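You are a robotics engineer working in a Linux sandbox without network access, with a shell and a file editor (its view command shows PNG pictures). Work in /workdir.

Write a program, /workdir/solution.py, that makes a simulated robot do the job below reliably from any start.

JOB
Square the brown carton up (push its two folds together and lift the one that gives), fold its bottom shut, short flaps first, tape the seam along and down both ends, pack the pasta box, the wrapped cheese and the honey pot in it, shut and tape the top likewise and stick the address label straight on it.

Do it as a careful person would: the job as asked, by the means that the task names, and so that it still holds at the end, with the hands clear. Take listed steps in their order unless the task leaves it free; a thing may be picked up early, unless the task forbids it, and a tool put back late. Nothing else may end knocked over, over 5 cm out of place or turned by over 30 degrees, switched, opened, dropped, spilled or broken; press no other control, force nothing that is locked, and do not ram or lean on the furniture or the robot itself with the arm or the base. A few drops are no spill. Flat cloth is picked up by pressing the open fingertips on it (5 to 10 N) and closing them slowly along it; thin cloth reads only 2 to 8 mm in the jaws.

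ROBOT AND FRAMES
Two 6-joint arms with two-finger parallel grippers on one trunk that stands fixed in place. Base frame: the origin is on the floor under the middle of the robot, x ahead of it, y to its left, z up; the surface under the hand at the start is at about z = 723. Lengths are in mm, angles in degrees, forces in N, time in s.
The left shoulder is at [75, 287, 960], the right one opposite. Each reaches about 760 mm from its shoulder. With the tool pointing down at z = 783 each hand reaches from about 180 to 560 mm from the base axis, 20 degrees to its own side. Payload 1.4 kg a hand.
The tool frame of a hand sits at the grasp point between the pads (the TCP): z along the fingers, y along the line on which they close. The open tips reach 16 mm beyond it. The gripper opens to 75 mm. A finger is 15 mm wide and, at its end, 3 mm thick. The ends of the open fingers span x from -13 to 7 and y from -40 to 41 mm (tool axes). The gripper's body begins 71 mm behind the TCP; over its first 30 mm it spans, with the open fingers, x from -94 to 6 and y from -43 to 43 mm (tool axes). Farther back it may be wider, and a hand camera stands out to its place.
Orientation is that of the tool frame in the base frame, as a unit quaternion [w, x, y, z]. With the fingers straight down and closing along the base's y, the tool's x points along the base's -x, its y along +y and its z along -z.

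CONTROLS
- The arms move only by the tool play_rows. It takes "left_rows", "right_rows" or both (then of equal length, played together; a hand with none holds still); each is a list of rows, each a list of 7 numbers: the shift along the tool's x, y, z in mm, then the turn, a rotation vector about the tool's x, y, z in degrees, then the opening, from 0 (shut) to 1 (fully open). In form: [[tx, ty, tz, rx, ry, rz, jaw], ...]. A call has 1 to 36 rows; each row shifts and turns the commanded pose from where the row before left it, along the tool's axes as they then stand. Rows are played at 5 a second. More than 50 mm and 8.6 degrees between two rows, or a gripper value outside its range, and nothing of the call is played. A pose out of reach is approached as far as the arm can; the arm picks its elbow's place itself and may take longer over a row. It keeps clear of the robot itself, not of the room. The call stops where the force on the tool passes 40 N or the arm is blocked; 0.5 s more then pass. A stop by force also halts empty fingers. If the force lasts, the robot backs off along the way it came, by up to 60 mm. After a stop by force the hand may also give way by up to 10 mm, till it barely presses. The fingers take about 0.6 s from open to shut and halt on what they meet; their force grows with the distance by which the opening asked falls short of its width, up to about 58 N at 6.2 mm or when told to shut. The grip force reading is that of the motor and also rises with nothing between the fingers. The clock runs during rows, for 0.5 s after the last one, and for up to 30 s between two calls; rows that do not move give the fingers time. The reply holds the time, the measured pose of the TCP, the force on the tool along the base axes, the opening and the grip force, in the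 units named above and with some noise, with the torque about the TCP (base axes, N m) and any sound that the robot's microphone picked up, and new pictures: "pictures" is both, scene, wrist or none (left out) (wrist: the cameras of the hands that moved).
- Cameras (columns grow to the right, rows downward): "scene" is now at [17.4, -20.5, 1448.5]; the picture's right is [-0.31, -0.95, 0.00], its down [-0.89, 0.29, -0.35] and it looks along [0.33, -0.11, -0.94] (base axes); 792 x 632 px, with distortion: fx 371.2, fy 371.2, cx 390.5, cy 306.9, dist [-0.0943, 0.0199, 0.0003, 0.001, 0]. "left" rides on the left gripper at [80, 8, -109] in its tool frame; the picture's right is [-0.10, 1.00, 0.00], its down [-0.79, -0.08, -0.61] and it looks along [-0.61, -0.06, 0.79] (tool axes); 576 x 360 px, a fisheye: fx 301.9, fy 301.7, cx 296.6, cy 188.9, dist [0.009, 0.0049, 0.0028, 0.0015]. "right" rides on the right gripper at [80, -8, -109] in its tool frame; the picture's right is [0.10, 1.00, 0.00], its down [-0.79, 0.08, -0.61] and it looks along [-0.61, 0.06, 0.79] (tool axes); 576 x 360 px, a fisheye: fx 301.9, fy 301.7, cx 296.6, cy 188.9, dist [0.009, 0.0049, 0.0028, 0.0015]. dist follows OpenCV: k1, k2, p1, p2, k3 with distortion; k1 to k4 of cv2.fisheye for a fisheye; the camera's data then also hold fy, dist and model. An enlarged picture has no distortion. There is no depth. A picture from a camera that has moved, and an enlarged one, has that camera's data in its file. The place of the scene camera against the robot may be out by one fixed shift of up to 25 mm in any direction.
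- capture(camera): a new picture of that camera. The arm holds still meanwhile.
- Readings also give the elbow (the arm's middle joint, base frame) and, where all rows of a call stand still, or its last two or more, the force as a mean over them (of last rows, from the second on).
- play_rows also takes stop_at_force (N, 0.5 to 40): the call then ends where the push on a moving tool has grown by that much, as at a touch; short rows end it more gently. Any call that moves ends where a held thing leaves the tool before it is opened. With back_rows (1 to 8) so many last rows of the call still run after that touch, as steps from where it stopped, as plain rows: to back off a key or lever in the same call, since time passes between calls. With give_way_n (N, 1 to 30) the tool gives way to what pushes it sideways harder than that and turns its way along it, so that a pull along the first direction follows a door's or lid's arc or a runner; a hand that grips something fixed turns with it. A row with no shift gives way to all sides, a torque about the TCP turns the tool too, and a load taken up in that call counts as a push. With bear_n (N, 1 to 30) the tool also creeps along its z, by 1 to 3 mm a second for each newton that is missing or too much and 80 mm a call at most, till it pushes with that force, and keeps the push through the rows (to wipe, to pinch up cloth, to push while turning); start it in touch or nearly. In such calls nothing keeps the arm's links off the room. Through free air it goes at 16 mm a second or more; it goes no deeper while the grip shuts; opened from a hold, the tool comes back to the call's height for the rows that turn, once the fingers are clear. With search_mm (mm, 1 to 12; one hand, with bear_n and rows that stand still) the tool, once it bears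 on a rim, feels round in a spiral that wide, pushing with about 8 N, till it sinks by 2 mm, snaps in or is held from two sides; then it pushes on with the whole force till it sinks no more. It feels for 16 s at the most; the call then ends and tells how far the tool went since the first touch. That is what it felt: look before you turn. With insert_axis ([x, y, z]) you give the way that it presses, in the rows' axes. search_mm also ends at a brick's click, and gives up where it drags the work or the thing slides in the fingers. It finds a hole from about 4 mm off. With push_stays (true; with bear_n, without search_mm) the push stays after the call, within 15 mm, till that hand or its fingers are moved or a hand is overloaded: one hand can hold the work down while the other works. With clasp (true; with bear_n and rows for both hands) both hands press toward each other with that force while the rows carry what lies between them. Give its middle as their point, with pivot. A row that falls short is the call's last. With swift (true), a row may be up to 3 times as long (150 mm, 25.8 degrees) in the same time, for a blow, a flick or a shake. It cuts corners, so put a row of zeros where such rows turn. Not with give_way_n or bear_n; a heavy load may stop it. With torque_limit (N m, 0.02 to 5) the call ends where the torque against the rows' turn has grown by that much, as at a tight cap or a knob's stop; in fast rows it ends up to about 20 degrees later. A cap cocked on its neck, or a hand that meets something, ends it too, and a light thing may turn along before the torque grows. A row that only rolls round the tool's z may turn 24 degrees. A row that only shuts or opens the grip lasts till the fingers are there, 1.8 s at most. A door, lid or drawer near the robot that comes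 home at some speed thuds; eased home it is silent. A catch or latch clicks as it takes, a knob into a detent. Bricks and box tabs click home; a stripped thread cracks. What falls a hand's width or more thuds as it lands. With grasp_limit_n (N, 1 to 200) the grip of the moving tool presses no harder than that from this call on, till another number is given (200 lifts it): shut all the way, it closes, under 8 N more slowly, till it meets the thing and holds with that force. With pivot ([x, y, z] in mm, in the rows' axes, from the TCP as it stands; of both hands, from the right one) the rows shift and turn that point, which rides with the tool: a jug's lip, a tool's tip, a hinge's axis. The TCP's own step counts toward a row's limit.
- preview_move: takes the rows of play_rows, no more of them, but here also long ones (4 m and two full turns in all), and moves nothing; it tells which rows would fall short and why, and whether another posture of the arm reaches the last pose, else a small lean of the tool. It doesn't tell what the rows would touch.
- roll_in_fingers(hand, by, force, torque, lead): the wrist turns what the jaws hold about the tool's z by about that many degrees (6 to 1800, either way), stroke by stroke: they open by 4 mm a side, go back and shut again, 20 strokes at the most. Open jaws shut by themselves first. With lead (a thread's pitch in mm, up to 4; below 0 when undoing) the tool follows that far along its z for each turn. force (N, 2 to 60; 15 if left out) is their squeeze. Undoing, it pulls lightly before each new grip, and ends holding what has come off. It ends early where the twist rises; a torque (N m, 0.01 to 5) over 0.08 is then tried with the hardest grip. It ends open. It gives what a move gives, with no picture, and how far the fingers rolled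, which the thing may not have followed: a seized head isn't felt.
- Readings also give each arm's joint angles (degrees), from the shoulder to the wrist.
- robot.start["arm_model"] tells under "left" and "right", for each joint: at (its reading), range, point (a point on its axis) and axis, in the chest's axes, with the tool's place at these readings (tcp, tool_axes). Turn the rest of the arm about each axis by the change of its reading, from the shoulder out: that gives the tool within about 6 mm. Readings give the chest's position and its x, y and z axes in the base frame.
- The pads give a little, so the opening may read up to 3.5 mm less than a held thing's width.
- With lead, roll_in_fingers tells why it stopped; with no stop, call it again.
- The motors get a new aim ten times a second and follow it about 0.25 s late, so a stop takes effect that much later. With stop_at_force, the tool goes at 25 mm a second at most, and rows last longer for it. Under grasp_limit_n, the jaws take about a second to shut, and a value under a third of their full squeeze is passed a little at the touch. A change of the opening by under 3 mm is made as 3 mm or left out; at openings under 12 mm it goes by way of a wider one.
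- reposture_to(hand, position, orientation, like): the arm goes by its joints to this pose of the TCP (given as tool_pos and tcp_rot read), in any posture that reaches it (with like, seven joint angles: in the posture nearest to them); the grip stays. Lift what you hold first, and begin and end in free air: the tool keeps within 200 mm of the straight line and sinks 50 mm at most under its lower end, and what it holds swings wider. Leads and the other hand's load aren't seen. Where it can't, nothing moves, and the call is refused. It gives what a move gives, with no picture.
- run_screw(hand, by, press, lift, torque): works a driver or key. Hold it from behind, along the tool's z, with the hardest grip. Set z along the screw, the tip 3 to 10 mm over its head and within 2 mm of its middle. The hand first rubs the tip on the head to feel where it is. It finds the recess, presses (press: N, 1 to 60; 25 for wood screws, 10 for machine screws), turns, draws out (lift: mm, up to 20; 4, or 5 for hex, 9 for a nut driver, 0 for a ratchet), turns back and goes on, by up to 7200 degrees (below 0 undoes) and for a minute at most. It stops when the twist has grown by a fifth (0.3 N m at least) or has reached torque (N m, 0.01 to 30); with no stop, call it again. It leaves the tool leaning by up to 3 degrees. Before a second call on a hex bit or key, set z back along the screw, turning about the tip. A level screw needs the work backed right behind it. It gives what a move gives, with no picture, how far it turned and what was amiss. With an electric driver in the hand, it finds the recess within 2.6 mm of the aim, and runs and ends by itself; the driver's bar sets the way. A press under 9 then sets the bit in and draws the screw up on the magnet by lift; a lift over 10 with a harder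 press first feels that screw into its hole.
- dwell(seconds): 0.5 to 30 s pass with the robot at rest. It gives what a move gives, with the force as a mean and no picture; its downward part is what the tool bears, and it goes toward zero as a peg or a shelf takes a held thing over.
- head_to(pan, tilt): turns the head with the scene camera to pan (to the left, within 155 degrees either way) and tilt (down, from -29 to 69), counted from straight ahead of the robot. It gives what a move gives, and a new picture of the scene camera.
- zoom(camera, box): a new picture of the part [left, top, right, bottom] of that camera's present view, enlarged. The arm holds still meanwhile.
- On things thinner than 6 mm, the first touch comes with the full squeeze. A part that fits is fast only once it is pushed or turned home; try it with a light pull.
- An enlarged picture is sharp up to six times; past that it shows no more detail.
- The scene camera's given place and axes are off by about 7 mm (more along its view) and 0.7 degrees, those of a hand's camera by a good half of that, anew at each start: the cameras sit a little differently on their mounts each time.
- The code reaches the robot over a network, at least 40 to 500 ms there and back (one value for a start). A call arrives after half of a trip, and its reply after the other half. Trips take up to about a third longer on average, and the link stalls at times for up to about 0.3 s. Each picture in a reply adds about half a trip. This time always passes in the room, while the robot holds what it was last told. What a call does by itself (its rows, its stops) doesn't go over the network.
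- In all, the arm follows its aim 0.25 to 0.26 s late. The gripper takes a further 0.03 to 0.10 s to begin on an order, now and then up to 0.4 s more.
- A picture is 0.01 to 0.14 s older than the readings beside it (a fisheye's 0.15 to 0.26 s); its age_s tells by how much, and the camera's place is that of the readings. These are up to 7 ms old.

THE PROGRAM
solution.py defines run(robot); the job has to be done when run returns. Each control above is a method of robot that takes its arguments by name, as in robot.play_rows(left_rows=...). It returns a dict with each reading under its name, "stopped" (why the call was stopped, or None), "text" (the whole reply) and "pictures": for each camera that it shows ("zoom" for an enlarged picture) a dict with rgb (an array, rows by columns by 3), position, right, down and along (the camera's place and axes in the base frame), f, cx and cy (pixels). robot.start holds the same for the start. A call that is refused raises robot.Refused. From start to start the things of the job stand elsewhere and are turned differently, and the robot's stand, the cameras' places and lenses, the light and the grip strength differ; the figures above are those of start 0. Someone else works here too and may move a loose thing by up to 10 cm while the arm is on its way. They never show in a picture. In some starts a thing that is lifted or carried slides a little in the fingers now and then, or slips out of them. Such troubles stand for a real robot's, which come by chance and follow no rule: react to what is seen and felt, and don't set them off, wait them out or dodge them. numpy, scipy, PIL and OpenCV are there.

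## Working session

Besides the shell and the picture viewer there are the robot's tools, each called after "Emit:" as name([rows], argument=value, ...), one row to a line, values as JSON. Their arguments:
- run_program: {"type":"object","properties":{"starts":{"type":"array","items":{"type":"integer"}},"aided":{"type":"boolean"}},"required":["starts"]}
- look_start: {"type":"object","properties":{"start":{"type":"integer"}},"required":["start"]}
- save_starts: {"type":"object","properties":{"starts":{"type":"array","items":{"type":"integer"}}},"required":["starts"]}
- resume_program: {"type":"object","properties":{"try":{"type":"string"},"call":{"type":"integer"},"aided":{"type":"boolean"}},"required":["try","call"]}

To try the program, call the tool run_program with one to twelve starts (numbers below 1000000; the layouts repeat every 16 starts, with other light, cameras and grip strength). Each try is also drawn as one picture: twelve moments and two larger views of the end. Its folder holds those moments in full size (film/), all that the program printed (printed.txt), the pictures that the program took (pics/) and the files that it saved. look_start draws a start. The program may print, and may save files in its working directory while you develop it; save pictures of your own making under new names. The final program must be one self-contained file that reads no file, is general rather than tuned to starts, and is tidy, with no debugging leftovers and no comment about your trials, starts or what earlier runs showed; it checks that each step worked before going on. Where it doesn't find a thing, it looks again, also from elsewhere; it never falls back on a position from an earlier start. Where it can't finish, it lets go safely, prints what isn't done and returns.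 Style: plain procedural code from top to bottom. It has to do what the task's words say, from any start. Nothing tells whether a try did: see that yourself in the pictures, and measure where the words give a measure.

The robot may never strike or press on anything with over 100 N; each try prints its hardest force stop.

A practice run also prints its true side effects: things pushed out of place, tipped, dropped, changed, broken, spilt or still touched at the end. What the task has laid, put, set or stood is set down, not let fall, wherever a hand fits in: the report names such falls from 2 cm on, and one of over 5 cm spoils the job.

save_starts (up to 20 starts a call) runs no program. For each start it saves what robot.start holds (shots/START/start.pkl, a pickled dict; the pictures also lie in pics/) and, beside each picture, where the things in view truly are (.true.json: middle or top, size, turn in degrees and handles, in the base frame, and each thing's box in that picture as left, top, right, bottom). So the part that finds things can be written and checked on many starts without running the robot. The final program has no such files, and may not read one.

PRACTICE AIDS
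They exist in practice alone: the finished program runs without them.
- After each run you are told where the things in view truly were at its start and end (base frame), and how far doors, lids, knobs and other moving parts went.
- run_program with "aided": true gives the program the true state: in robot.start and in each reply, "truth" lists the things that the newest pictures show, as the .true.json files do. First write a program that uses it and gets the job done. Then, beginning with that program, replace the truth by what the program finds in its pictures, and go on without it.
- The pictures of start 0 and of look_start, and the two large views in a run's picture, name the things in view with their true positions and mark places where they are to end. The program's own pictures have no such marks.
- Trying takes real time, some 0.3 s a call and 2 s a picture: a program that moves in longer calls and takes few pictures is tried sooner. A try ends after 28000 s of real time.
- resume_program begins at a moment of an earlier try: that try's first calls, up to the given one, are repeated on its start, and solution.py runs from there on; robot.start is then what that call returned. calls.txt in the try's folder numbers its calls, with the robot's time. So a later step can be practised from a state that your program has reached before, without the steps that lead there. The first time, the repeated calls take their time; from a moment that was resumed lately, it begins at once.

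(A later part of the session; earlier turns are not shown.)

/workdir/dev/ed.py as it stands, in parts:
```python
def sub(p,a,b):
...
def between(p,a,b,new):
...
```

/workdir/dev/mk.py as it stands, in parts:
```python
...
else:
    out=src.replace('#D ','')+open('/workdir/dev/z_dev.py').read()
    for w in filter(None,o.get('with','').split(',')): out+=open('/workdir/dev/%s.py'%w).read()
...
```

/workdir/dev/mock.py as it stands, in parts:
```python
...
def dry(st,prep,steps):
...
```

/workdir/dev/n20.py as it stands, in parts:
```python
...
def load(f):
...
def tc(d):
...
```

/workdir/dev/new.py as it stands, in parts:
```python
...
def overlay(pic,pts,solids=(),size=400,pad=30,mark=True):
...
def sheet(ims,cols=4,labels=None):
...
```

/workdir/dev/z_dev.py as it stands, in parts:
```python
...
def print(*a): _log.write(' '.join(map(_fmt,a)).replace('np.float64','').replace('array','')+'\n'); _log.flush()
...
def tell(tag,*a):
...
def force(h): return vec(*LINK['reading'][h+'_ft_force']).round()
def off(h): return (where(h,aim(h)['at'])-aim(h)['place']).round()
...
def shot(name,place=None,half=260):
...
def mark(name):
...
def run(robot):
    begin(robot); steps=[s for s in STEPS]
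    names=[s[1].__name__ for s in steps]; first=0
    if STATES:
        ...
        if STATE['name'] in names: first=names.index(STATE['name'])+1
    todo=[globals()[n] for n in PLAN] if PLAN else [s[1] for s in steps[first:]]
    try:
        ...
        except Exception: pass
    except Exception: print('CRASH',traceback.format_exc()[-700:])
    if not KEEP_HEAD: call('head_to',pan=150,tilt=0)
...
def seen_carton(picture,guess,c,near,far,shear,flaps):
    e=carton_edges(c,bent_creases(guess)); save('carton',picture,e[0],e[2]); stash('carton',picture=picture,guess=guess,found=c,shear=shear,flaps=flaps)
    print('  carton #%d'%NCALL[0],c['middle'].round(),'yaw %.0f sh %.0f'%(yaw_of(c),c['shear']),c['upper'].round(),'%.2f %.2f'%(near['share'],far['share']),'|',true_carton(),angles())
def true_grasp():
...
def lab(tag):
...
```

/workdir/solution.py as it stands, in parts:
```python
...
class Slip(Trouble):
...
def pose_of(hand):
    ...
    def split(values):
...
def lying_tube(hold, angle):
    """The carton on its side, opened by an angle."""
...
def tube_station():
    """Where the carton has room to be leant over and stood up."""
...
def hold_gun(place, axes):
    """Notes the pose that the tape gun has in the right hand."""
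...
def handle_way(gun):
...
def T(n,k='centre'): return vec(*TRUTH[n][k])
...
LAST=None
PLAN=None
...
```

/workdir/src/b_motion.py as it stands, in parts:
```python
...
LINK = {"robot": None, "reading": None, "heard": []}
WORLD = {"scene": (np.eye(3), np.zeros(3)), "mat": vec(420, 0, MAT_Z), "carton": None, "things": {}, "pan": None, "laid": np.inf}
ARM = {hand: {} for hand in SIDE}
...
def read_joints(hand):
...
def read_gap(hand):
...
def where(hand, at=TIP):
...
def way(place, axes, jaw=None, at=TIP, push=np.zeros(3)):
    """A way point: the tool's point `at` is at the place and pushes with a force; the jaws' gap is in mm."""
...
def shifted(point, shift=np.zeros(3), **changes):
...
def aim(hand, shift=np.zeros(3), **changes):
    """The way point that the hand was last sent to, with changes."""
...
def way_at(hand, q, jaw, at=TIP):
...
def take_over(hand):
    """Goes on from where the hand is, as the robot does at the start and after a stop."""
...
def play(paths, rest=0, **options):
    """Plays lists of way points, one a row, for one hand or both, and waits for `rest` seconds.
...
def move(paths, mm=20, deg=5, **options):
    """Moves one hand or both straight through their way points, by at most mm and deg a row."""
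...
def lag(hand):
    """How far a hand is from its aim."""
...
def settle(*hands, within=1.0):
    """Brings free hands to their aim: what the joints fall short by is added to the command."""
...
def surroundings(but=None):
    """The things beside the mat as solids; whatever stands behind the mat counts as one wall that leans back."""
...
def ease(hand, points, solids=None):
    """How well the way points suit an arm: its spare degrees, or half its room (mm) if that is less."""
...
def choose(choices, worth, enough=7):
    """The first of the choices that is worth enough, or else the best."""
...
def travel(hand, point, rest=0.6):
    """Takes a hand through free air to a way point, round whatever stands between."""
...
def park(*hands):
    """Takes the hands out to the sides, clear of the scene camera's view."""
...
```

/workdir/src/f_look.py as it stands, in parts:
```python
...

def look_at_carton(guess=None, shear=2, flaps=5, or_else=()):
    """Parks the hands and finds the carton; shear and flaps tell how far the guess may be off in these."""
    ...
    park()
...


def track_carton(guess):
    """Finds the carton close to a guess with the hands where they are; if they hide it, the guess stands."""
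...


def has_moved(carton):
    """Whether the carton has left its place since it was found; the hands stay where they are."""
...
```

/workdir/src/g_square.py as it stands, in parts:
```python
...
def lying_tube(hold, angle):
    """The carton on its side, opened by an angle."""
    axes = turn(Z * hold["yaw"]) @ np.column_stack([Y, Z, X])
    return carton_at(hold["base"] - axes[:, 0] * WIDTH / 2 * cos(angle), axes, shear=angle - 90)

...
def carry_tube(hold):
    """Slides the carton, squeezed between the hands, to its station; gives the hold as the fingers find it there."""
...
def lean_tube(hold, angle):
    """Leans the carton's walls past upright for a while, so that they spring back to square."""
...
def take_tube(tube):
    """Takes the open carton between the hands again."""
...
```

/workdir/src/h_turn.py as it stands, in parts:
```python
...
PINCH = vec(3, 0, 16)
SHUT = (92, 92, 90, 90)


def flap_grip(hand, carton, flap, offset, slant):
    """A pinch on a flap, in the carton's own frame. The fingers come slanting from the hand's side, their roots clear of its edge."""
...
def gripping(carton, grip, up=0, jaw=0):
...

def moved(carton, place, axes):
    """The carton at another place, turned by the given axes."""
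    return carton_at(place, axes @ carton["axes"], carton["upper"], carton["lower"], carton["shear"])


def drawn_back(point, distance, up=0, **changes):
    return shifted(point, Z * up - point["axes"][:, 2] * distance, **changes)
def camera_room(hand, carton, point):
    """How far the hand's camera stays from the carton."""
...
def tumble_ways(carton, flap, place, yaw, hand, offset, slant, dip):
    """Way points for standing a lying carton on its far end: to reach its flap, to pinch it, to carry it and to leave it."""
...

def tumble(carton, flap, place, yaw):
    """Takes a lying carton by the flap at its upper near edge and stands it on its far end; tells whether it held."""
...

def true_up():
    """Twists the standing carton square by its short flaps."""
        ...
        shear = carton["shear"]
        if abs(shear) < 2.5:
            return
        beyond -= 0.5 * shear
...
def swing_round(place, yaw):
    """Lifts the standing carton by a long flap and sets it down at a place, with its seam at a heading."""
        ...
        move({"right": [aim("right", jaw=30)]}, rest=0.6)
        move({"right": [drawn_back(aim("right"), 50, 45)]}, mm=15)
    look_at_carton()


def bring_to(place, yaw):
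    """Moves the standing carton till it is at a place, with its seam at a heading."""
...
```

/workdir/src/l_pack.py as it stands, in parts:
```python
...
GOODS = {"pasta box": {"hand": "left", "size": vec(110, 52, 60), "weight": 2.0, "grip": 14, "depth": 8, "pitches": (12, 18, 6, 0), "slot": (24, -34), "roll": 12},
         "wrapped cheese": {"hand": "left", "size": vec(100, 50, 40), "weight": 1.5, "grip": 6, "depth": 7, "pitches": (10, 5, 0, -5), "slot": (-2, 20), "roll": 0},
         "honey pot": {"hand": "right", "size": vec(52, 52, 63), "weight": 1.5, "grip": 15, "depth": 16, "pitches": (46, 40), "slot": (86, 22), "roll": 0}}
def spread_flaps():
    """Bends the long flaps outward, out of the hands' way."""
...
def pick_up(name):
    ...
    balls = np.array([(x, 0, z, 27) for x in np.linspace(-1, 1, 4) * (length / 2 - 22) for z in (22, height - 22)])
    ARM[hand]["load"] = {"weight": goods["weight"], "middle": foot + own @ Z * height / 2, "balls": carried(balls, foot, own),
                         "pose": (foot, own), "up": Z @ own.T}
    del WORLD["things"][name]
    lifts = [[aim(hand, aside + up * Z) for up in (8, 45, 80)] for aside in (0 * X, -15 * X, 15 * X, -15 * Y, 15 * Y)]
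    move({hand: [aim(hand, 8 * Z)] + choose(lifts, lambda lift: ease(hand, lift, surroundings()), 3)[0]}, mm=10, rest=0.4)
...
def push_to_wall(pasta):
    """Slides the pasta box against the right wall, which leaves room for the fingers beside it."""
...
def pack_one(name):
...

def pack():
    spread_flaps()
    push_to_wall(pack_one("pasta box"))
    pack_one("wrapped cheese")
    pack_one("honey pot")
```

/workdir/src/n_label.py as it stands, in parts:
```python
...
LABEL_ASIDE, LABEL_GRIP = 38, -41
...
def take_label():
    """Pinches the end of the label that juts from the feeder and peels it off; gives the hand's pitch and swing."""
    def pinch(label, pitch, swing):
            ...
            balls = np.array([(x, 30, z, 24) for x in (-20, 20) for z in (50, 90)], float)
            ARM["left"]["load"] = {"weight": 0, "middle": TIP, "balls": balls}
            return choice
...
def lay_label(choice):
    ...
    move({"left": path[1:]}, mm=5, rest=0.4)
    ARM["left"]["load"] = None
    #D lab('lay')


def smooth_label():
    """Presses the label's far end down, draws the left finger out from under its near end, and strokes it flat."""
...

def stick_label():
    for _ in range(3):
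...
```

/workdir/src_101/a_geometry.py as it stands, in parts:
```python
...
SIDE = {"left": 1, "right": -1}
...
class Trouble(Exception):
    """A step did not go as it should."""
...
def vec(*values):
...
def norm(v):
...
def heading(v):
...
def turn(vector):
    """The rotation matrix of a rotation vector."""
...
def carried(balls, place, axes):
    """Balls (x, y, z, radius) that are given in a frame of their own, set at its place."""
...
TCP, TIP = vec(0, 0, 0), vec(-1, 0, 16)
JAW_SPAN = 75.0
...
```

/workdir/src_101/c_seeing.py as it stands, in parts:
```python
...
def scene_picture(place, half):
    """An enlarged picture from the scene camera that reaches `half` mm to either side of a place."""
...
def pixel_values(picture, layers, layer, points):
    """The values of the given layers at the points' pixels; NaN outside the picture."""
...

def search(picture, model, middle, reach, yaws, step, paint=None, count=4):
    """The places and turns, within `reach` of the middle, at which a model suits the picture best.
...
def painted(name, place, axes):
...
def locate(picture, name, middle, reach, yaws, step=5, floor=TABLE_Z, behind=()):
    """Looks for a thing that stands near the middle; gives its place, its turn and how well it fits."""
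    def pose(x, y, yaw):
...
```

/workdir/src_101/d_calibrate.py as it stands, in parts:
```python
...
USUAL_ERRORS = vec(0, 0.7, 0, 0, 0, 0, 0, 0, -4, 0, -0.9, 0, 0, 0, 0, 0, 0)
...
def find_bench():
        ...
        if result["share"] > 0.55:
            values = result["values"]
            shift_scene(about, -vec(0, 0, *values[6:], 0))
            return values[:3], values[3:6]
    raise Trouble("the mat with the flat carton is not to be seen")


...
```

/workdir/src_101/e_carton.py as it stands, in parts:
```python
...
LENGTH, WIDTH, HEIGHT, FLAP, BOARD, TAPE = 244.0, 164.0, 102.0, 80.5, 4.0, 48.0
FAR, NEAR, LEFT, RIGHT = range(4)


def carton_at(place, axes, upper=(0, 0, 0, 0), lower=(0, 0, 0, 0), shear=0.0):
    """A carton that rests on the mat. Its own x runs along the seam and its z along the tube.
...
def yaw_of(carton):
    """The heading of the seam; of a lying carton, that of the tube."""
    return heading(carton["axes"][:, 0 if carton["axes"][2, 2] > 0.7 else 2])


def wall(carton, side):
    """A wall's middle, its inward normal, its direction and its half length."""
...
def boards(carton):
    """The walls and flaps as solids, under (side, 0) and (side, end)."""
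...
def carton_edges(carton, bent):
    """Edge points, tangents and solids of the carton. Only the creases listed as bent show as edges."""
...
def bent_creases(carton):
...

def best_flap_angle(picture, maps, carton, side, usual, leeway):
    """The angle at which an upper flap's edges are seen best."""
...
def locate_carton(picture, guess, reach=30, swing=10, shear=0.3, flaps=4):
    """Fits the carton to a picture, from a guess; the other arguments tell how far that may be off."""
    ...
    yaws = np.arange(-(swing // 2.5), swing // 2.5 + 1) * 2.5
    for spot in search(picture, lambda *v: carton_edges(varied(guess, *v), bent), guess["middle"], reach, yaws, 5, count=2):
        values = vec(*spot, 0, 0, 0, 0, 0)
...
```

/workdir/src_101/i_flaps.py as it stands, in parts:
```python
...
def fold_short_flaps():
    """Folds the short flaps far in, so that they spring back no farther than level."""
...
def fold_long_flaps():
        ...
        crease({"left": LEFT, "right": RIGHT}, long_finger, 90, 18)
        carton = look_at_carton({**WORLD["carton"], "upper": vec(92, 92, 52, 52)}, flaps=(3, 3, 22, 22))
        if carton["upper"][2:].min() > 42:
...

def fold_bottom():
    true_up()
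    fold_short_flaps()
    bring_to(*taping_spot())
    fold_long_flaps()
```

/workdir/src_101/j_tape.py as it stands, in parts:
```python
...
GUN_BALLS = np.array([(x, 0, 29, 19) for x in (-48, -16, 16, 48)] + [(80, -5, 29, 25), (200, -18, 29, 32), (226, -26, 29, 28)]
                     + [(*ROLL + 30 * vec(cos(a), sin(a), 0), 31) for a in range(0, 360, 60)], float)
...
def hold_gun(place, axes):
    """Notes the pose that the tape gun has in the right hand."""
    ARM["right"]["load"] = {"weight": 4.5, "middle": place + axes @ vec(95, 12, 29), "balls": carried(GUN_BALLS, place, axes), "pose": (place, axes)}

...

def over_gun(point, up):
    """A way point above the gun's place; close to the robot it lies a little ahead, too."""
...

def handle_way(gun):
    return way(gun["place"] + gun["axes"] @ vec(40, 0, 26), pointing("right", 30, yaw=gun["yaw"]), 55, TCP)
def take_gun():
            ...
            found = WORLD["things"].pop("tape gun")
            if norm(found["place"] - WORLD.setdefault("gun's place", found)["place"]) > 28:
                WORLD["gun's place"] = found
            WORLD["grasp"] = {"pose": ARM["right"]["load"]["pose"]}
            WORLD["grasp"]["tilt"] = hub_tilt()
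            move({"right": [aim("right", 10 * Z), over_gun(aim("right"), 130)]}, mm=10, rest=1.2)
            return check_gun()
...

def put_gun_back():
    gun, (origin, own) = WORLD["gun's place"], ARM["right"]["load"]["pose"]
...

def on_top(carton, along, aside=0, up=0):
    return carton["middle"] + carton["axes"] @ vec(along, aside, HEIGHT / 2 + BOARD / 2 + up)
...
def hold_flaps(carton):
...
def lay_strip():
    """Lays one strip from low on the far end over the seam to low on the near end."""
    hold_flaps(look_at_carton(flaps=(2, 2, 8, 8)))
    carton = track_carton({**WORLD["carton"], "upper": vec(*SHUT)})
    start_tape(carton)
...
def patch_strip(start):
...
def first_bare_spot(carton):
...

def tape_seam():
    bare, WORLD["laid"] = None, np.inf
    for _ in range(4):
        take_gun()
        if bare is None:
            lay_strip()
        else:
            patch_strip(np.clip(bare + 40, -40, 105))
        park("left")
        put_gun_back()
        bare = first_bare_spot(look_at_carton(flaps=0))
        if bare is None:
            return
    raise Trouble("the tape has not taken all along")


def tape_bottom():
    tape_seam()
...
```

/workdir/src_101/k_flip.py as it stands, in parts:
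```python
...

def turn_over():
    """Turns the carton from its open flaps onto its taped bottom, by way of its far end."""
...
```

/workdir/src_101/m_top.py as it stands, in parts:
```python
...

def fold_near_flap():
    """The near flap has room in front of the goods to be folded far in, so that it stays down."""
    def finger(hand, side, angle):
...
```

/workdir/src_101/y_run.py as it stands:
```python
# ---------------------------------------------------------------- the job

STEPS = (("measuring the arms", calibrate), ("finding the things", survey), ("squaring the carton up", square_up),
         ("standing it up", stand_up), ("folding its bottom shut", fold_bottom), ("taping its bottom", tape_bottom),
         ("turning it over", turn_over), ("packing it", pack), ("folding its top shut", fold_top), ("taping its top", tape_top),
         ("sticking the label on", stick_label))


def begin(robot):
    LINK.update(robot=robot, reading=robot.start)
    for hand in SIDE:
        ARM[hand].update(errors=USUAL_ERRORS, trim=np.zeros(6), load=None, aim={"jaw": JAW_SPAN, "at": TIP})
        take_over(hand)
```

```bash
cd /workdir && grep -h "  carton #" runs/101*/log.txt | sed 's/|.*//' | awk '{a=$(NF-1); b=$NF; print (a>b?a:b)}' | sort -n | head -12 | tr '\n' ' '; python3 - <<'E'
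exec(open('dev/ed.py').read())
# --- carton in any pose
sub('e_carton.py','''def wall(carton, side):''','''def is_lying(carton):
    return carton["axes"][2, 2] < 0.7


def is_shut(carton):
    return carton["upper"].min() > 85


def wall(carton, side):''')
sub('e_carton.py','''carton["axes"][:, 0 if carton["axes"][2, 2] > 0.7 else 2])''','''carton["axes"][:, 2 if is_lying(carton) else 0])''')
sub('e_carton.py','''FAR, NEAR, LEFT, RIGHT = range(4)
''','''FAR, NEAR, LEFT, RIGHT = range(4)
SHUT, AJAR = vec(92, 92, 90, 90), vec(92, 92, 52, 52)
ON_SIDE, ON_END = np.column_stack([Y, Z, X]), np.column_stack([-Z, Y, X])
''')
sub('h_turn.py','SHUT = (92, 92, 90, 90)\n','')
sub('g_square.py','np.column_stack([Y, Z, X])','ON_SIDE')
sub('j_tape.py','vec(*SHUT)','SHUT')
sub('i_flaps.py','vec(92, 92, 52, 52)','AJAR')
sub('e_carton.py','guess["middle"], reach, yaws, 5, count=2)','guess["middle"], reach, yaws, max(5, reach / 24), count=2)')
between('f_look.py','def look_at_carton','def track_carton','''def flipped(carton, place, yaw):
    """The carton standing with its other end up."""
    return carton_at(place, turn(Z * yaw), carton["lower"], carton["upper"], -carton["shear"])


def all_poses(carton):
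    """The carton on each of its faces, at headings all round."""
    place, ends = carton["middle"], sorted((carton["upper"], carton["lower"]), key=sum, reverse=True)
    standing = [carton_at(place, turn(Z * yaw), *order) for order in (ends, ends[::-1]) for yaw in range(-25, 111, 45)]
    return standing + [carton_at(place, turn(Z * yaw) @ axes, *ends) for axes in (ON_SIDE, ON_END) for yaw in range(-135, 181, 45)]


def look_at_carton(guess=None, shear=2, flaps=5, or_else=(), anyhow=False):
    """Parks the hands and finds the carton; shear and flaps tell how far the guess may be off in these.

    It may also be as in one of the guesses `or_else`, and with `anyhow` it may have tumbled into any pose.
    """
    def best(picture, guesses, reach):
        return max((locate_carton(picture, one, reach, 25, shear, flaps) for one in guesses), key=lambda carton: carton["share"])

    guess = WORLD["carton"] = guess or WORLD["carton"]
    park()
    picture = scene_picture(guess["middle"], 290)
    near, far = locate_carton(picture, guess, 30, 10, shear, flaps), best(picture, (guess, *or_else), 120)
    carton = far if far["share"] > near["share"] + 0.04 else near
    if carton["share"] < 0.5:
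        poses = all_poses(guess) if anyhow else [moved(guess, guess["middle"], turn(Z * yaw)) for yaw in (0, -45, 45)]
        rough = best(scene_picture(guess["middle"], 440), poses, 210)
        picture = scene_picture(rough["middle"], 290)
        far = locate_carton(picture, rough, 10, 5, shear, flaps)
        carton = far if far["share"] > carton["share"] + 0.04 else carton
    #D seen_carton(picture, guess, carton, near, far, shear, flaps)
    if carton["share"] < 0.38:
        raise Trouble("the carton is not as it should be")
    WORLD["carton"] = carton
    return carton


def look_at_top():
    """Finds the carton with its flaps folded; they may lie shut or stand ajar."""
    return look_at_carton({**WORLD["carton"], "upper": SHUT}, flaps=0, or_else=[{**WORLD["carton"], "upper": AJAR}])


''')
between('h_turn.py','def moved(','def drawn_back','')
sub('e_carton.py','''def best_flap_angle''','''def moved(carton, place, axes):
    """The carton at another place, turned by the given axes."""
    return carton_at(place, axes @ carton["axes"], carton["upper"], carton["lower"], carton["shear"])


def best_flap_angle''')
between('h_turn.py','def tumble(carton','def true_up','''def plan_tumble(carton, flap, place, yaw):
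    """The hand and the way points that suit a tumble best; nothing if the flap is out of reach."""
    def worth(choice):
        ways = sum(tumble_ways(carton, flap, place, yaw, *choice), [])
        held = gripping(carton, flap_grip(choice[0], carton, flap, *choice[1:3]))
        return min(ease(choice[0], ways, surroundings()), camera_room(choice[0], carton, held))

    edge, leans = boards(carton)[flap][2][1] - 117, ((60, 15), (60, 25), (65, 15), (65, 25), (60, 35), (65, 35), (70, 25), (70, 35))
    choice, value = choose([(hand, offset - edge, slant, dip) for slant, dip in leans for offset in (-10, -35, -60) for hand in SIDE], worth, 3.5)
    #D print('  tumble', choice, round(value))
    return (choice[0], *tumble_ways(carton, flap, place, yaw, *choice)) if value >= 0 else None


def tumble(hand, reach, pinch, carry, leave):
    """Takes the lying carton by the flap at its upper near edge and stands it on its far end."""
    travel(hand, reach[0])
    if has_moved(WORLD["carton"]):
        return
    settle(hand, within=2)
    move({hand: reach[1:]}, mm=12)
    move({hand: pinch}, mm=6, deg=3, grasp_limit_n=30, rest=0.6)
    #D tell('pinch', read_gap(hand), off(hand)); shot('pinch', where(hand), 130)
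    if not 0.8 < read_gap(hand) < 9:
        return move({hand: pinch[::-1] + reach[::-1]}, mm=8)
    move({hand: carry[:-1]}, mm=15, deg=4, rest=0.6)
    settle(hand, within=3)
    #D tell('carried', read_gap(hand), off(hand))
    move({hand: carry[-1:]}, mm=5, rest=0.4)
    move({hand: leave[:1]}, rest=0.6)
    move({hand: leave[1:]}, mm=15)


def stand_on_far_end(place, yaw):
    """Stands the lying carton up, with its seam at the heading if that can be done in one go."""
    carton = WORLD["carton"]
    side = max(range(4), key=lambda side: wall(carton, side)[0][2])
    across = 90 * (side in (LEFT, RIGHT))
    yaw = yaw if abs(yaw - across) < 30 else across
    plan = plan_tumble(carton, (side, -1), place, yaw - across)
    if plan:
        tumble(*plan)
        look_at_carton(flipped(carton, place, yaw), shear=4, or_else=[carton], anyhow=True)
    elif across and abs(yaw_of(carton)) < 35:
        lean_tube(carry_tube(take_tube(carton)), 96)
    else:
        raise Trouble("the carton's flap is out of reach")


''')
between('h_turn.py','def bring_to',None,'')
sub('h_turn.py','''        move({"right": [drawn_back(aim("right"), 50, 45)]}, mm=15)
    look_at_carton()''','''        move({"right": [drawn_back(aim("right"), 50, 45)]}, mm=15)
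    look_at_carton(or_else=[carton], anyhow=True)''')
sub('h_turn.py','''        if abs(shear) < 2.5:
''','''        if abs(shear) < 2.5 or carton["upper"].max() > 25:
''')
between('k_flip.py','def turn_over',None,'''def set_upright(place, yaw, leeway=1.0):
    """Brings the carton, however it lies, to stand at a place with its open end up and its seam at a heading."""
    for _ in range(8):
        carton = WORLD["carton"]
        if is_lying(carton):
            stand_on_far_end(place, yaw)
        elif is_shut(carton):
            look_at_carton(stand_on_end(carton), flaps=1, or_else=[carton], anyhow=True)
        elif norm((carton["middle"] - place)[:2]) > 12 * leeway or abs(yaw_of(carton) - yaw) > 3.5 * leeway:
            swing_round(place, yaw)
            leeway *= 1.25
        else:
            return
    raise Trouble("the carton does not get to its place")


def taping_spot():
    """The place and heading at which the carton is shut: there the arm can hold the tape gun nearly upright at its far end."""
    x, y, _ = WORLD["mat"]
    place = vec(np.clip(x - 88, 406, 422), np.clip(y + 45, -25, 30), 0)
    return place, 13.5 + place[1] / 12


def stand_up():
    """Stands the carton up, bottom uppermost, with a short flap toward each hand."""
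    x, y, _ = WORLD["mat"]
    set_upright(vec(np.clip(x - 50, 420, 440), np.clip(0, y - 80, y + 80), 0), 90, 3.5)


def turn_over():
    """Turns the carton from its open flaps onto its taped bottom, by way of its far end."""
    set_upright(*taping_spot())
''')
between('i_flaps.py','def fold_bottom',None,'''def fold_bottom():
    if WORLD["carton"]["upper"][:2].min() < 82:
        stand_up()
        true_up()
        fold_short_flaps()
    if WORLD["carton"]["upper"][2:].max() < 25:
        set_upright(*taping_spot())
    fold_long_flaps()
''')
sub('m_top.py','''    fold_near_flap()
    for''','''    if WORLD["carton"]["upper"][NEAR] < 82:
        fold_near_flap()
    WORLD["laid"] = np.inf
    for''')
# --- putting back
between('j_tape.py','def over_gun','def handle_way','')
between('j_tape.py','def put_gun_back','def on_top','')
sub('j_tape.py','over_gun(aim("right"), 130)','above(aim("right"), 130)')
sub('j_tape.py','''    ARM["right"]["load"] = {"weight": 4.5, "middle": place + axes @ vec(95, 12, 29), "balls": carried(GUN_BALLS, place, axes), "pose": (place, axes)}''',
'''    ARM["right"]["load"] = {"name": "tape gun", "weight": 4.5, "middle": place + axes @ vec(95, 12, 29),
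                            "balls": carried(GUN_BALLS, place, axes), "pose": (place, axes)}''')
sub('j_tape.py','''            if norm(found["place"] - WORLD.setdefault("gun's place", found)["place"]) > 28:
                WORLD["gun's place"] = found
''','''            if norm(found["place"] - WORLD["homes"].setdefault("tape gun", found)["place"]) > 28:
                WORLD["homes"]["tape gun"] = found
''')
sub('b_motion.py','"things": {}, "pan"','"things": {}, "homes": {}, "packed": [], "pan"')
open('/workdir/src/b_motion.py','a').write('''

def above(point, up):
    """A way point above another; close to the robot it lies a little ahead, too."""
    return shifted(point, up * Z + X * np.clip(380 - (point["place"] - point["axes"] @ point["at"])[0], 0, 25))


def put_back(hand):
    """Sets what a hand holds down where it was taken."""
    name, (origin, own) = ARM[hand]["load"]["name"], ARM[hand]["load"]["pose"]
    home = WORLD["homes"][name]
    lying = way(home["place"], home["axes"] @ own.T, 0, origin)
    travel(hand, above(lying, 110))
    move({hand: [shifted(lying, 16 * Z)]}, mm=12, rest=0.6)
    if norm(lag(hand)) < 12:
        settle(hand, within=2)
    move({hand: [lying]}, mm=4)
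    ARM[hand]["load"], WORLD["things"][name] = None, home
    move({hand: [aim(hand)]}, rest=0.4)
    #D print('  down', off(hand), force(hand))
    move({hand: [aim(hand, jaw=min(read_gap(hand) + 33, JAW_SPAN))]}, rest=0.6)
    move({hand: [aim(hand, 50 * Z), above(aim(hand), 110)]}, mm=15)
''')
between('j_tape.py','def tape_seam',None,'''def tape_seam():
    """Tapes the folded flaps down, and mends the strip till it is whole."""
    for _ in range(5):
        shut = is_shut(WORLD["carton"])
        bare = first_bare_spot(WORLD["carton"]) if shut else 0
        if bare is None:
            return
        take_gun()
        if shut:
            patch_strip(np.clip(bare + 40, -40, 105))
        else:
            lay_strip()
        park("left")
        put_back("right")
        look_at_top()
    raise Trouble("the tape has not taken all along")
''')
sub('j_tape.py','''    hold_flaps(look_at_carton(flaps=(2, 2, 8, 8)))
''','''    WORLD["laid"] = np.inf
    hold_flaps(look_at_carton(flaps=(2, 2, 8, 8)))
''')
sub('m_top.py','''    WORLD["laid"] = np.inf
''','')
sub('l_pack.py','''{"weight": goods["weight"], "middle"''','''{"name": name, "weight": goods["weight"], "middle"''')
sub('l_pack.py','''    del WORLD["things"][name]
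''','''    WORLD["homes"][name] = {**WORLD["things"].pop(name), "axes": turn(Z * yaw)}
''')
between('l_pack.py','def pack():',None,'''def pack():
    if WORLD["carton"]["upper"][2:].max() > -20:
        spread_flaps()
    for name in GOODS:
        if name not in WORLD["packed"]:
            thing = pack_one(name)
            WORLD["packed"].append(name)
            if name == "pasta box":
                push_to_wall(thing)
''')
between('n_label.py','def stick_label',None,'''def label_askew():
    """By how many degrees the label on the carton is askew; nothing if none is seen there."""
    carton = look_at_carton(flaps=0)
    spot = on_top(carton, 0, LABEL_ASIDE)
    label = locate(scene_picture(spot, 170), "stuck label", spot, 44, yaw_of(carton) + np.arange(-20, 21, 4), 4, spot[2])
    #D print('  stuck', (label['place'] - spot) @ carton['axes'], label['yaw'] - yaw_of(carton), '%.2f %.2f' % (label['share'], label['colour'])); lab('done'); shot('end', spot, 190)
    return abs(label["yaw"] - yaw_of(carton)) if label["colour"] > 0.4 and label["share"] > 0.4 else None


def stick_label():
    for _ in range(4):
        askew = label_askew()
        if askew is not None:
            if askew > 5:
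                print(f"The label is on, but askew by {askew:.0f} degrees.")
            return
        lay_label(ARM["left"]["load"]["stance"] if ARM["left"]["load"] else take_label())
        smooth_label()
    raise Trouble("the label is not on the carton")
''')
sub('n_label.py','''{"weight": 0, "middle": TIP, "balls": balls}''','''{"name": "label", "weight": 0, "middle": TIP, "balls": balls, "stance": choice}''')
open('/workdir/src/y_run.py','w').write('''# ---------------------------------------------------------------- the job

STEPS = (("measuring the arms", calibrate), ("finding the things", survey), ("squaring the carton up", square_up),
         ("standing it up", stand_up), ("folding its bottom shut", fold_bottom), ("taping its bottom", tape_seam),
         ("turning it over", turn_over), ("packing it", pack), ("folding its top shut", fold_top), ("taping its top", tape_seam),
         ("sticking the label on", stick_label))


def back_off(hand):
    """Ends a hand's push, lets go of a flap, and takes the hand up."""
    arm = ARM[hand]
    if arm["load"] and arm["load"]["weight"] and read_gap(hand) < 12:
        arm["load"] = None
    jaw = 0 if arm["load"] else read_gap(hand) + 15 * (read_gap(hand) > 0.8)
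    arm["trim"], here = np.zeros(6), way_at(hand, read_joints(hand), jaw)
    play({hand: [here]}, rest=0.8)
    if here["place"][2] < 960:
        lifts = [drawn_back(here, back, up) for up in (100, 60, 25) for back in (15, 50)]
        move({hand: [choose(lifts, lambda lift: ease(hand, [lift]), 1)[0]]}, mm=12)


def let_go():
    """Frees both hands after some trouble, and sets down what they hold."""
    for action, hand in itertools.product((back_off, put_back, park), ("right", "left")):
        if action is not put_back or ARM[hand]["load"] and ARM[hand]["load"]["weight"]:
            try:
                action(hand)
            except Trouble as trouble:
                print(f"Trouble while letting go: {trouble}.")


def look_again():
    """Finds the carton after some trouble, whatever has become of it."""
    carton = WORLD["carton"]
    if carton and is_shut(carton) and not is_lying(carton):
        look_at_carton(flaps=0, or_else=[{**carton, "upper": AJAR}], anyhow=True)
    elif carton:
        look_at_carton(shear=8, flaps=0 if is_shut(carton) else 20, anyhow=True)


def carry_out(what, step):
    """Does a step of the job, and takes it up again after trouble; tells whether it got done."""
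    for attempt in range(4):
        try:
            if attempt:
                look_again()
            step()
            return True
        except Trouble as trouble:
            #D troubled(step, trouble)
            print(f"Trouble while {what}: {trouble}.")
            let_go()
    return False


def begin(robot):
    LINK.update(robot=robot, reading=robot.start)
    for hand in SIDE:
        ARM[hand].update(errors=USUAL_ERRORS, trim=np.zeros(6), load=None, aim={"jaw": JAW_SPAN, "at": TIP})
        take_over(hand)


def run(robot):
    begin(robot)
    for number, (what, step) in enumerate(STEPS):
        if not carry_out(what, step):
            print("Not done: " + ", ".join(what for what, _ in STEPS[number:]) + ".")
            return
    print("The carton is packed, taped and labelled.")
''')
D='/workdir/dev/z_dev.py'
sub(D,"names=[s[1].__name__ for s in steps]; first=0","names=[s[1].__name__ for s in steps]; names[5]='tape_bottom'; names[9]='tape_top'; first=0")
between(D,"    todo=[globals()","    except Exception: print('CRASH'","""    todo=[(n,globals()[n]) for n in PLAN] if PLAN else list(zip(names,[s[1] for s in steps]))[first:]
    try:
        for name,step in todo:
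            if not carry_out(name,step): print('FAILED',name,NCALL[0]); break
            mark(name)
            if name==LAST: break
        else: print('END')
""")
open(D,'a').write('''def troubled(step,e):
    print('RETRY',step.__name__,NCALL[0],str(e)[:110])
    try: tell('fail'); shot('fail')
    except Exception: pass
''')
sub(D,"e=carton_edges(c,bent_creases(guess))","e=carton_edges(c,bent_creases(c))")
E
grep -n "gun's place\|bring_to\|put_gun_back\|over_gun" src/*.py dev/z_dev.py; head -30 dev/mock.py | cut -c1-200
```

```text
0.33 0.50 0.53 0.63 0.65 0.65 0.66 0.67 0.68 0.68 0.68 0.68 "dry run: no physics; reports the least ease / room of each step"
exec(open('/workdir/dev/new.py').read())
if 'v' in sys.argv:
    _choose=choose
    def choose(c,w,enough=7):
        r=_choose(c,w,enough); print('    ',sys._getframe(1).f_code.co_name,str(r[0]).replace('np.float64',''),round(r[1])); return r
WORST={}; STEP=['']
def ideal(h,w):
    set_reading(**{h:(*chain(h,joints_at(h,w))[:2],max(w['jaw'],3))})
def note(k,v,info):
    if v<WORST.get((STEP[0],k),(99,))[0]: WORST[STEP[0],k]=(v,info)
def play(paths,rest=0,**o):
    who=sys._getframe(2).f_code.co_name if sys._getframe(1).f_code.co_name=='move' else sys._getframe(1).f_code.co_name
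    n=len(next(iter(paths.values())))
    for k in list(range(0,n,2))+[n-1]:
        for h,p in paths.items(): ideal(h,p[k]); ARM[h]['aim']=p[k]
        B={h:body_balls(h,read_joints(h),read_gap(h)) for h in SIDE}
        note('arms',gap_to_balls(*B.values()),who)
        for h,p in paths.items():
            note('spare',spare(h,led_joints(h,p[k])),who+h[0]+(' %s %s'%(p[k]['place'].round(),led_joints(h,p[k]).round()) if 'd' in sys.argv else '')); S=surroundings(but=WORLD.get('busy')); g=gap_to
def call(name,**k): return {'text':'','stopped':None}
def has_moved(c): return False
def look_at_carton(guess=None,**k):
    WORLD['carton']=dict(guess or WORLD['carton'],share=.6); park(); c=WORLD['carton']; P=carton_edges(c,[])[0]
    note('box',gap_to_solids(np.column_stack([P,0*P[:,0]]),surroundings()),''); return c
def find_thing(name): park(); return WORLD['things'][name]
def setup(st):
    TR=layout(st); C,yaw=true_flat(TR); WORLD.update(mat=vec(*MATS[st],723),things=true_things(TR),carton=None,flat=dict(place=C,yaw=yaw,axes=turn(Z*yaw))); WORLD.pop('busy',0)
    for h in SIDE:
        ARM[h].update(errors=USUAL_ERRORS,load=None,aim=way(vec(330,520*SIDE[h],1000),pointing(h,10,yaw=35*SIDE[h]),75)); ideal(h,ARM[h]['aim'])
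```

```bash
cd /workdir && python3 - <<'E'
exec(open('dev/ed.py').read())
sub('n_label.py','''        askew = label_askew()
''','''        askew = label_askew() if "label" in WORLD["placed"] else None
''')
sub('n_label.py','''    ARM["left"]["load"] = None
''','''    ARM["left"]["load"] = None
    WORLD["placed"].append("label")
''')
sub('b_motion.py','"packed": []','"placed": []')
sub('l_pack.py','WORLD["packed"]','WORLD["placed"]')
E
python3 -m pyflakes --version; sed -n '31,80p' dev/mock.py | cut -c1-220
```

```text
def dry(st,prep,steps):
    setup(st); WORST.clear(); prep(); o=[]
    for s in steps:
        STEP[0]=s.__name__
        try: s()
        except Trouble as e: o.append('FAIL %s %s'%(s.__name__,e)); break
    lim={'spare':4,'room':8,'arms':12,'box':5}
    print(st,*o,*['%s:%s %.0f %s;'%(k[0][:9],k[1],v,i) for k,(v,i) in WORST.items() if v<lim[k[1]]])
python3.13: No module named pyflakes
```

```bash
cd /workdir && cat > dev/lint.py <<'E'
"undefined and unused top-level names of solution.py"
import dis,builtins,ast,types
src=open('/workdir/solution.py').read(); code=compile(src,'s','exec'); top={i.argval for i in dis.get_instructions(code) if i.opname in('STORE_NAME','STORE_GLOBAL')}; used=set()
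def walk(c):
    for i in dis.get_instructions(c):
        if i.opname in('LOAD_GLOBAL','LOAD_NAME'):
            used.add(i.argval)
            if i.argval not in top and not hasattr(builtins,i.argval): print('undefined',i.argval,c.co_name)
    for k in c.co_consts:
        if isinstance(k,types.CodeType): walk(k)
walk(code); print('unused',sorted(top-used),len(src.split('\n')),'lines')
E
python3 dev/mk.py final; python3 dev/lint.py; cat > dev/n32.py <<'E'
exec(open('/workdir/dev/mock.py').read())
def prep():
    WORLD['carton']=lying_tube(tube_station(),88)
def taped(): WORLD['carton']=carton_at(vec(515,50),turn(Z*15),SHUT)
def gun():
    g=WORLD['things'].pop('tape gun'); WORLD['homes']['tape gun']=g; w=handle_way(g); travel('right',above(w,65)); move({'right':[w]}); p,R=pose_of('right'); hold_gun(R.T@(g['place']-p),R.T@g['axes']); move({'right':[above(aim('right',jaw=22),130)]})
for st in range(16): dry(st,prep,[stand_up,taped,turn_over,gun,let_go])
S=pickle.load(open('/workdir/runs/101_start6/d328_carton.pkl','rb')); print(len(all_poses(S['guess'])))
E
python3 dev/n32.py 2>&1 | cut -c1-200
```

```text
unused ['__doc__', 'run'] 2357 lines
0 turn_over:spare 1 travell; gun:spare -8 gunr; gun:room 3 gunr; let_go:spare -8 put_backr; let_go:room -13 put_backr;
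1 turn_over:spare 1 travell; gun:room 6 gunr; let_go:room -13 put_backr;
2 turn_over:spare 1 travell; let_go:room -13 put_backr;
3 turn_over:spare 1 travell; let_go:room -13 put_backr;
4 turn_over:spare 1 travell; gun:room 8 gunr; let_go:room -13 put_backr;
5 turn_over:spare 1 travell; gun:room 5 gunr; let_go:room -13 put_backr;
6 turn_over:spare 1 travell; gun:room 1 gunr; let_go:room -13 put_backr;
7 turn_over:spare 1 travell; gun:room 3 gunr; let_go:room -12 put_backr;
8 turn_over:spare 1 travell; let_go:room -12 put_backr;
9 turn_over:spare 1 travell; gun:room 1 gunr; let_go:room -13 put_backr;
10 turn_over:spare 1 travell; let_go:room -13 put_backr;
11 turn_over:spare 1 travell; let_go:room -13 put_backr;
12 turn_over:spare 1 travell; let_go:room -13 put_backr;
13 turn_over:spare 1 travell; let_go:room -13 put_backr;
14 turn_over:spare 1 travell; gun:room 3 gunr; let_go:room -12 put_backr;
15 turn_over:spare 1 travell; gun:room -2 gunr; let_go:room -13 put_backr;
24
```

```bash
cd /workdir && cat dev/n20.py | head -12 | cut -c1-260
```

```text
exec(open('/workdir/dev/new.py').read())
def load(f):
    d=pickle.load(open(f,'rb')); run=os.path.dirname(f)
    # the zoom that belongs to it: same focal length and centre
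    for z in sorted(glob.glob(run+'/pics/*zoom.png')):
        c=json.load(open(z[:-4]+'.json'))
        if abs(c['f']-d['picture']['focal'][0])<1e-3 and abs(c['cx']-d['picture']['centre'][0])<1e-3 and abs(c['cy']-d['picture']['centre'][1])<1e-3: last=z
    parked(); p=picture_from(raw(last)); d['picture']={**p,**d['picture']}; return d
def tc(d):
    TR=d['truth']; P=[vec(*TR[f'{k} {e} flap']['pivot']) for k in('front','back') for e in('bottom','top')]
    return np.mean(P,0),wrapped(heading(vec(*TR['front bottom flap']['axis'])),180)
def met(pic,e,size=700):
```

```bash
cd /workdir && cat > dev/n33.py <<'E'
exec(open('/workdir/dev/n20.py').read().split('def met')[0])
d=load('/workdir/runs/101_start6/d328_carton.pkl'); t=time.time()
R=[locate_carton(d['picture'],g,210,25,4,5) for g in all_poses(d['guess'])]
print('%.0f s'%(time.time()-t),*['%.2f/%d'%(r['share'],r['count']) for r in R]); r=max(R,key=lambda r:r['share']); print(r['middle'],yaw_of(r),r['axes'].round(1),tc(d))
e=carton_edges(r,bent_creases(r)); sheet([overlay(d['picture'],e[0],e[2],520,90)],1)
E
python3 dev/n33.py
```

```text
27 s 0.22/123 0.36/112 0.30/127 0.36/130 0.27/161 0.35/168 0.33/160 0.48/136 0.27/137 0.27/137 0.33/173 0.34/176 0.23/178 0.30/116 0.34/144 0.29/162 0.25/142 0.30/150 0.24/156 0.26/187 0.19/179 0.33/131 0.17/124 0.31/138
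[270.4 -58.1 776. ] 89.3495134720242 [[ 0. -1.  0.]
 [ 1.  0.  0.]
 [ 0.  0.  1.]] (array([427.5, 185.5, 803.5]), np.float64(64.46256560936365))
```

View /workdir/pics/m.png

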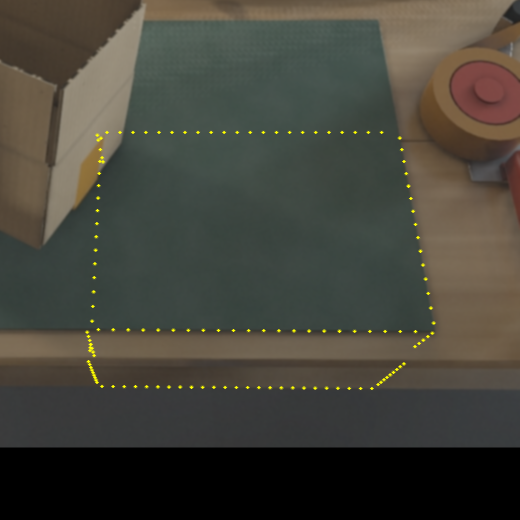

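```bash
cd /workdir && python3 - <<'E'
exec(open('dev/ed.py').read())
sub('d_calibrate.py','''            values = result["values"]
            shift_scene''','''            values = result["values"]
            card, green = (np.nanmedian(redness(picture, part)) for part in painted("flat carton", flat["place"], flat["axes"])[1:])
            WORLD["least red"] = green + 0.3 * (card - green)
            #D print('  red', '%.2f %.2f' % (card, green))
            shift_scene''')
sub('c_seeing.py','''def search(picture''','''def redness(picture, points):
    return pixel_values(picture, (picture["light"] @ (X - Y))[None], 0, points)


def search(picture''')
sub('f_look.py','''def look_at_carton''','''def credit(picture, carton):
    """How well a fitted carton suits the picture: its edges are met, and the mat does not show where its boards are."""
    points = np.array([middle + axes @ (half * (i, j, 0)) for middle, axes, half in boards(carton).values() for i in (-0.5, 0.5) for j in (-0.5, 0.5)])
    return carton["share"] * min(1, np.mean(redness(picture, points) > WORLD["least red"]) / 0.7)


def look_at_carton''')
between('f_look.py','    def best(picture','''    WORLD["carton"] = carton
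    return carton


def look_at_top''','''    def best(picture, guesses, reach, swing):
        found = [locate_carton(picture, one, reach, swing, shear, flaps) for one in guesses]
        return max(({**carton, "share": credit(picture, carton)} for carton in found), key=lambda carton: carton["share"])

    guess = WORLD["carton"] = guess or WORLD["carton"]
    park()
    picture = scene_picture(guess["middle"], 290)
    near, far = best(picture, [guess], 30, 10), best(picture, [guess, *or_else], 120, 25)
    carton = far if far["share"] > near["share"] + 0.04 else near
    if carton["share"] < 0.5:
        poses = all_poses(guess) if anyhow else [moved(guess, guess["middle"], turn(Z * yaw)) for yaw in (0, -45, 45)]
        rough = best(scene_picture(guess["middle"], 480), poses, 240, 25)
        picture = scene_picture(rough["middle"], 290)
        far = best(picture, [rough], 10, 5)
        carton = far if far["share"] > carton["share"] + 0.04 else carton
    #D seen_carton(picture, guess, carton, near, far, shear, flaps)
    if carton["share"] < 0.38:
        raise Trouble("the carton is not as it should be")
''')
sub('/workdir/dev/z_dev.py',"'%.2f %.2f'%(near['share'],far['share'])","'%.2f %.2f c%.2f'%(near['share'],far['share'],credit(picture,{**c,'share':1}))")
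E
python3 dev/mk.py; python3 dev/lint.py
```

```text
unused ['SHOTS', '__doc__', 'far_end', 'run'] 2546 lines
```

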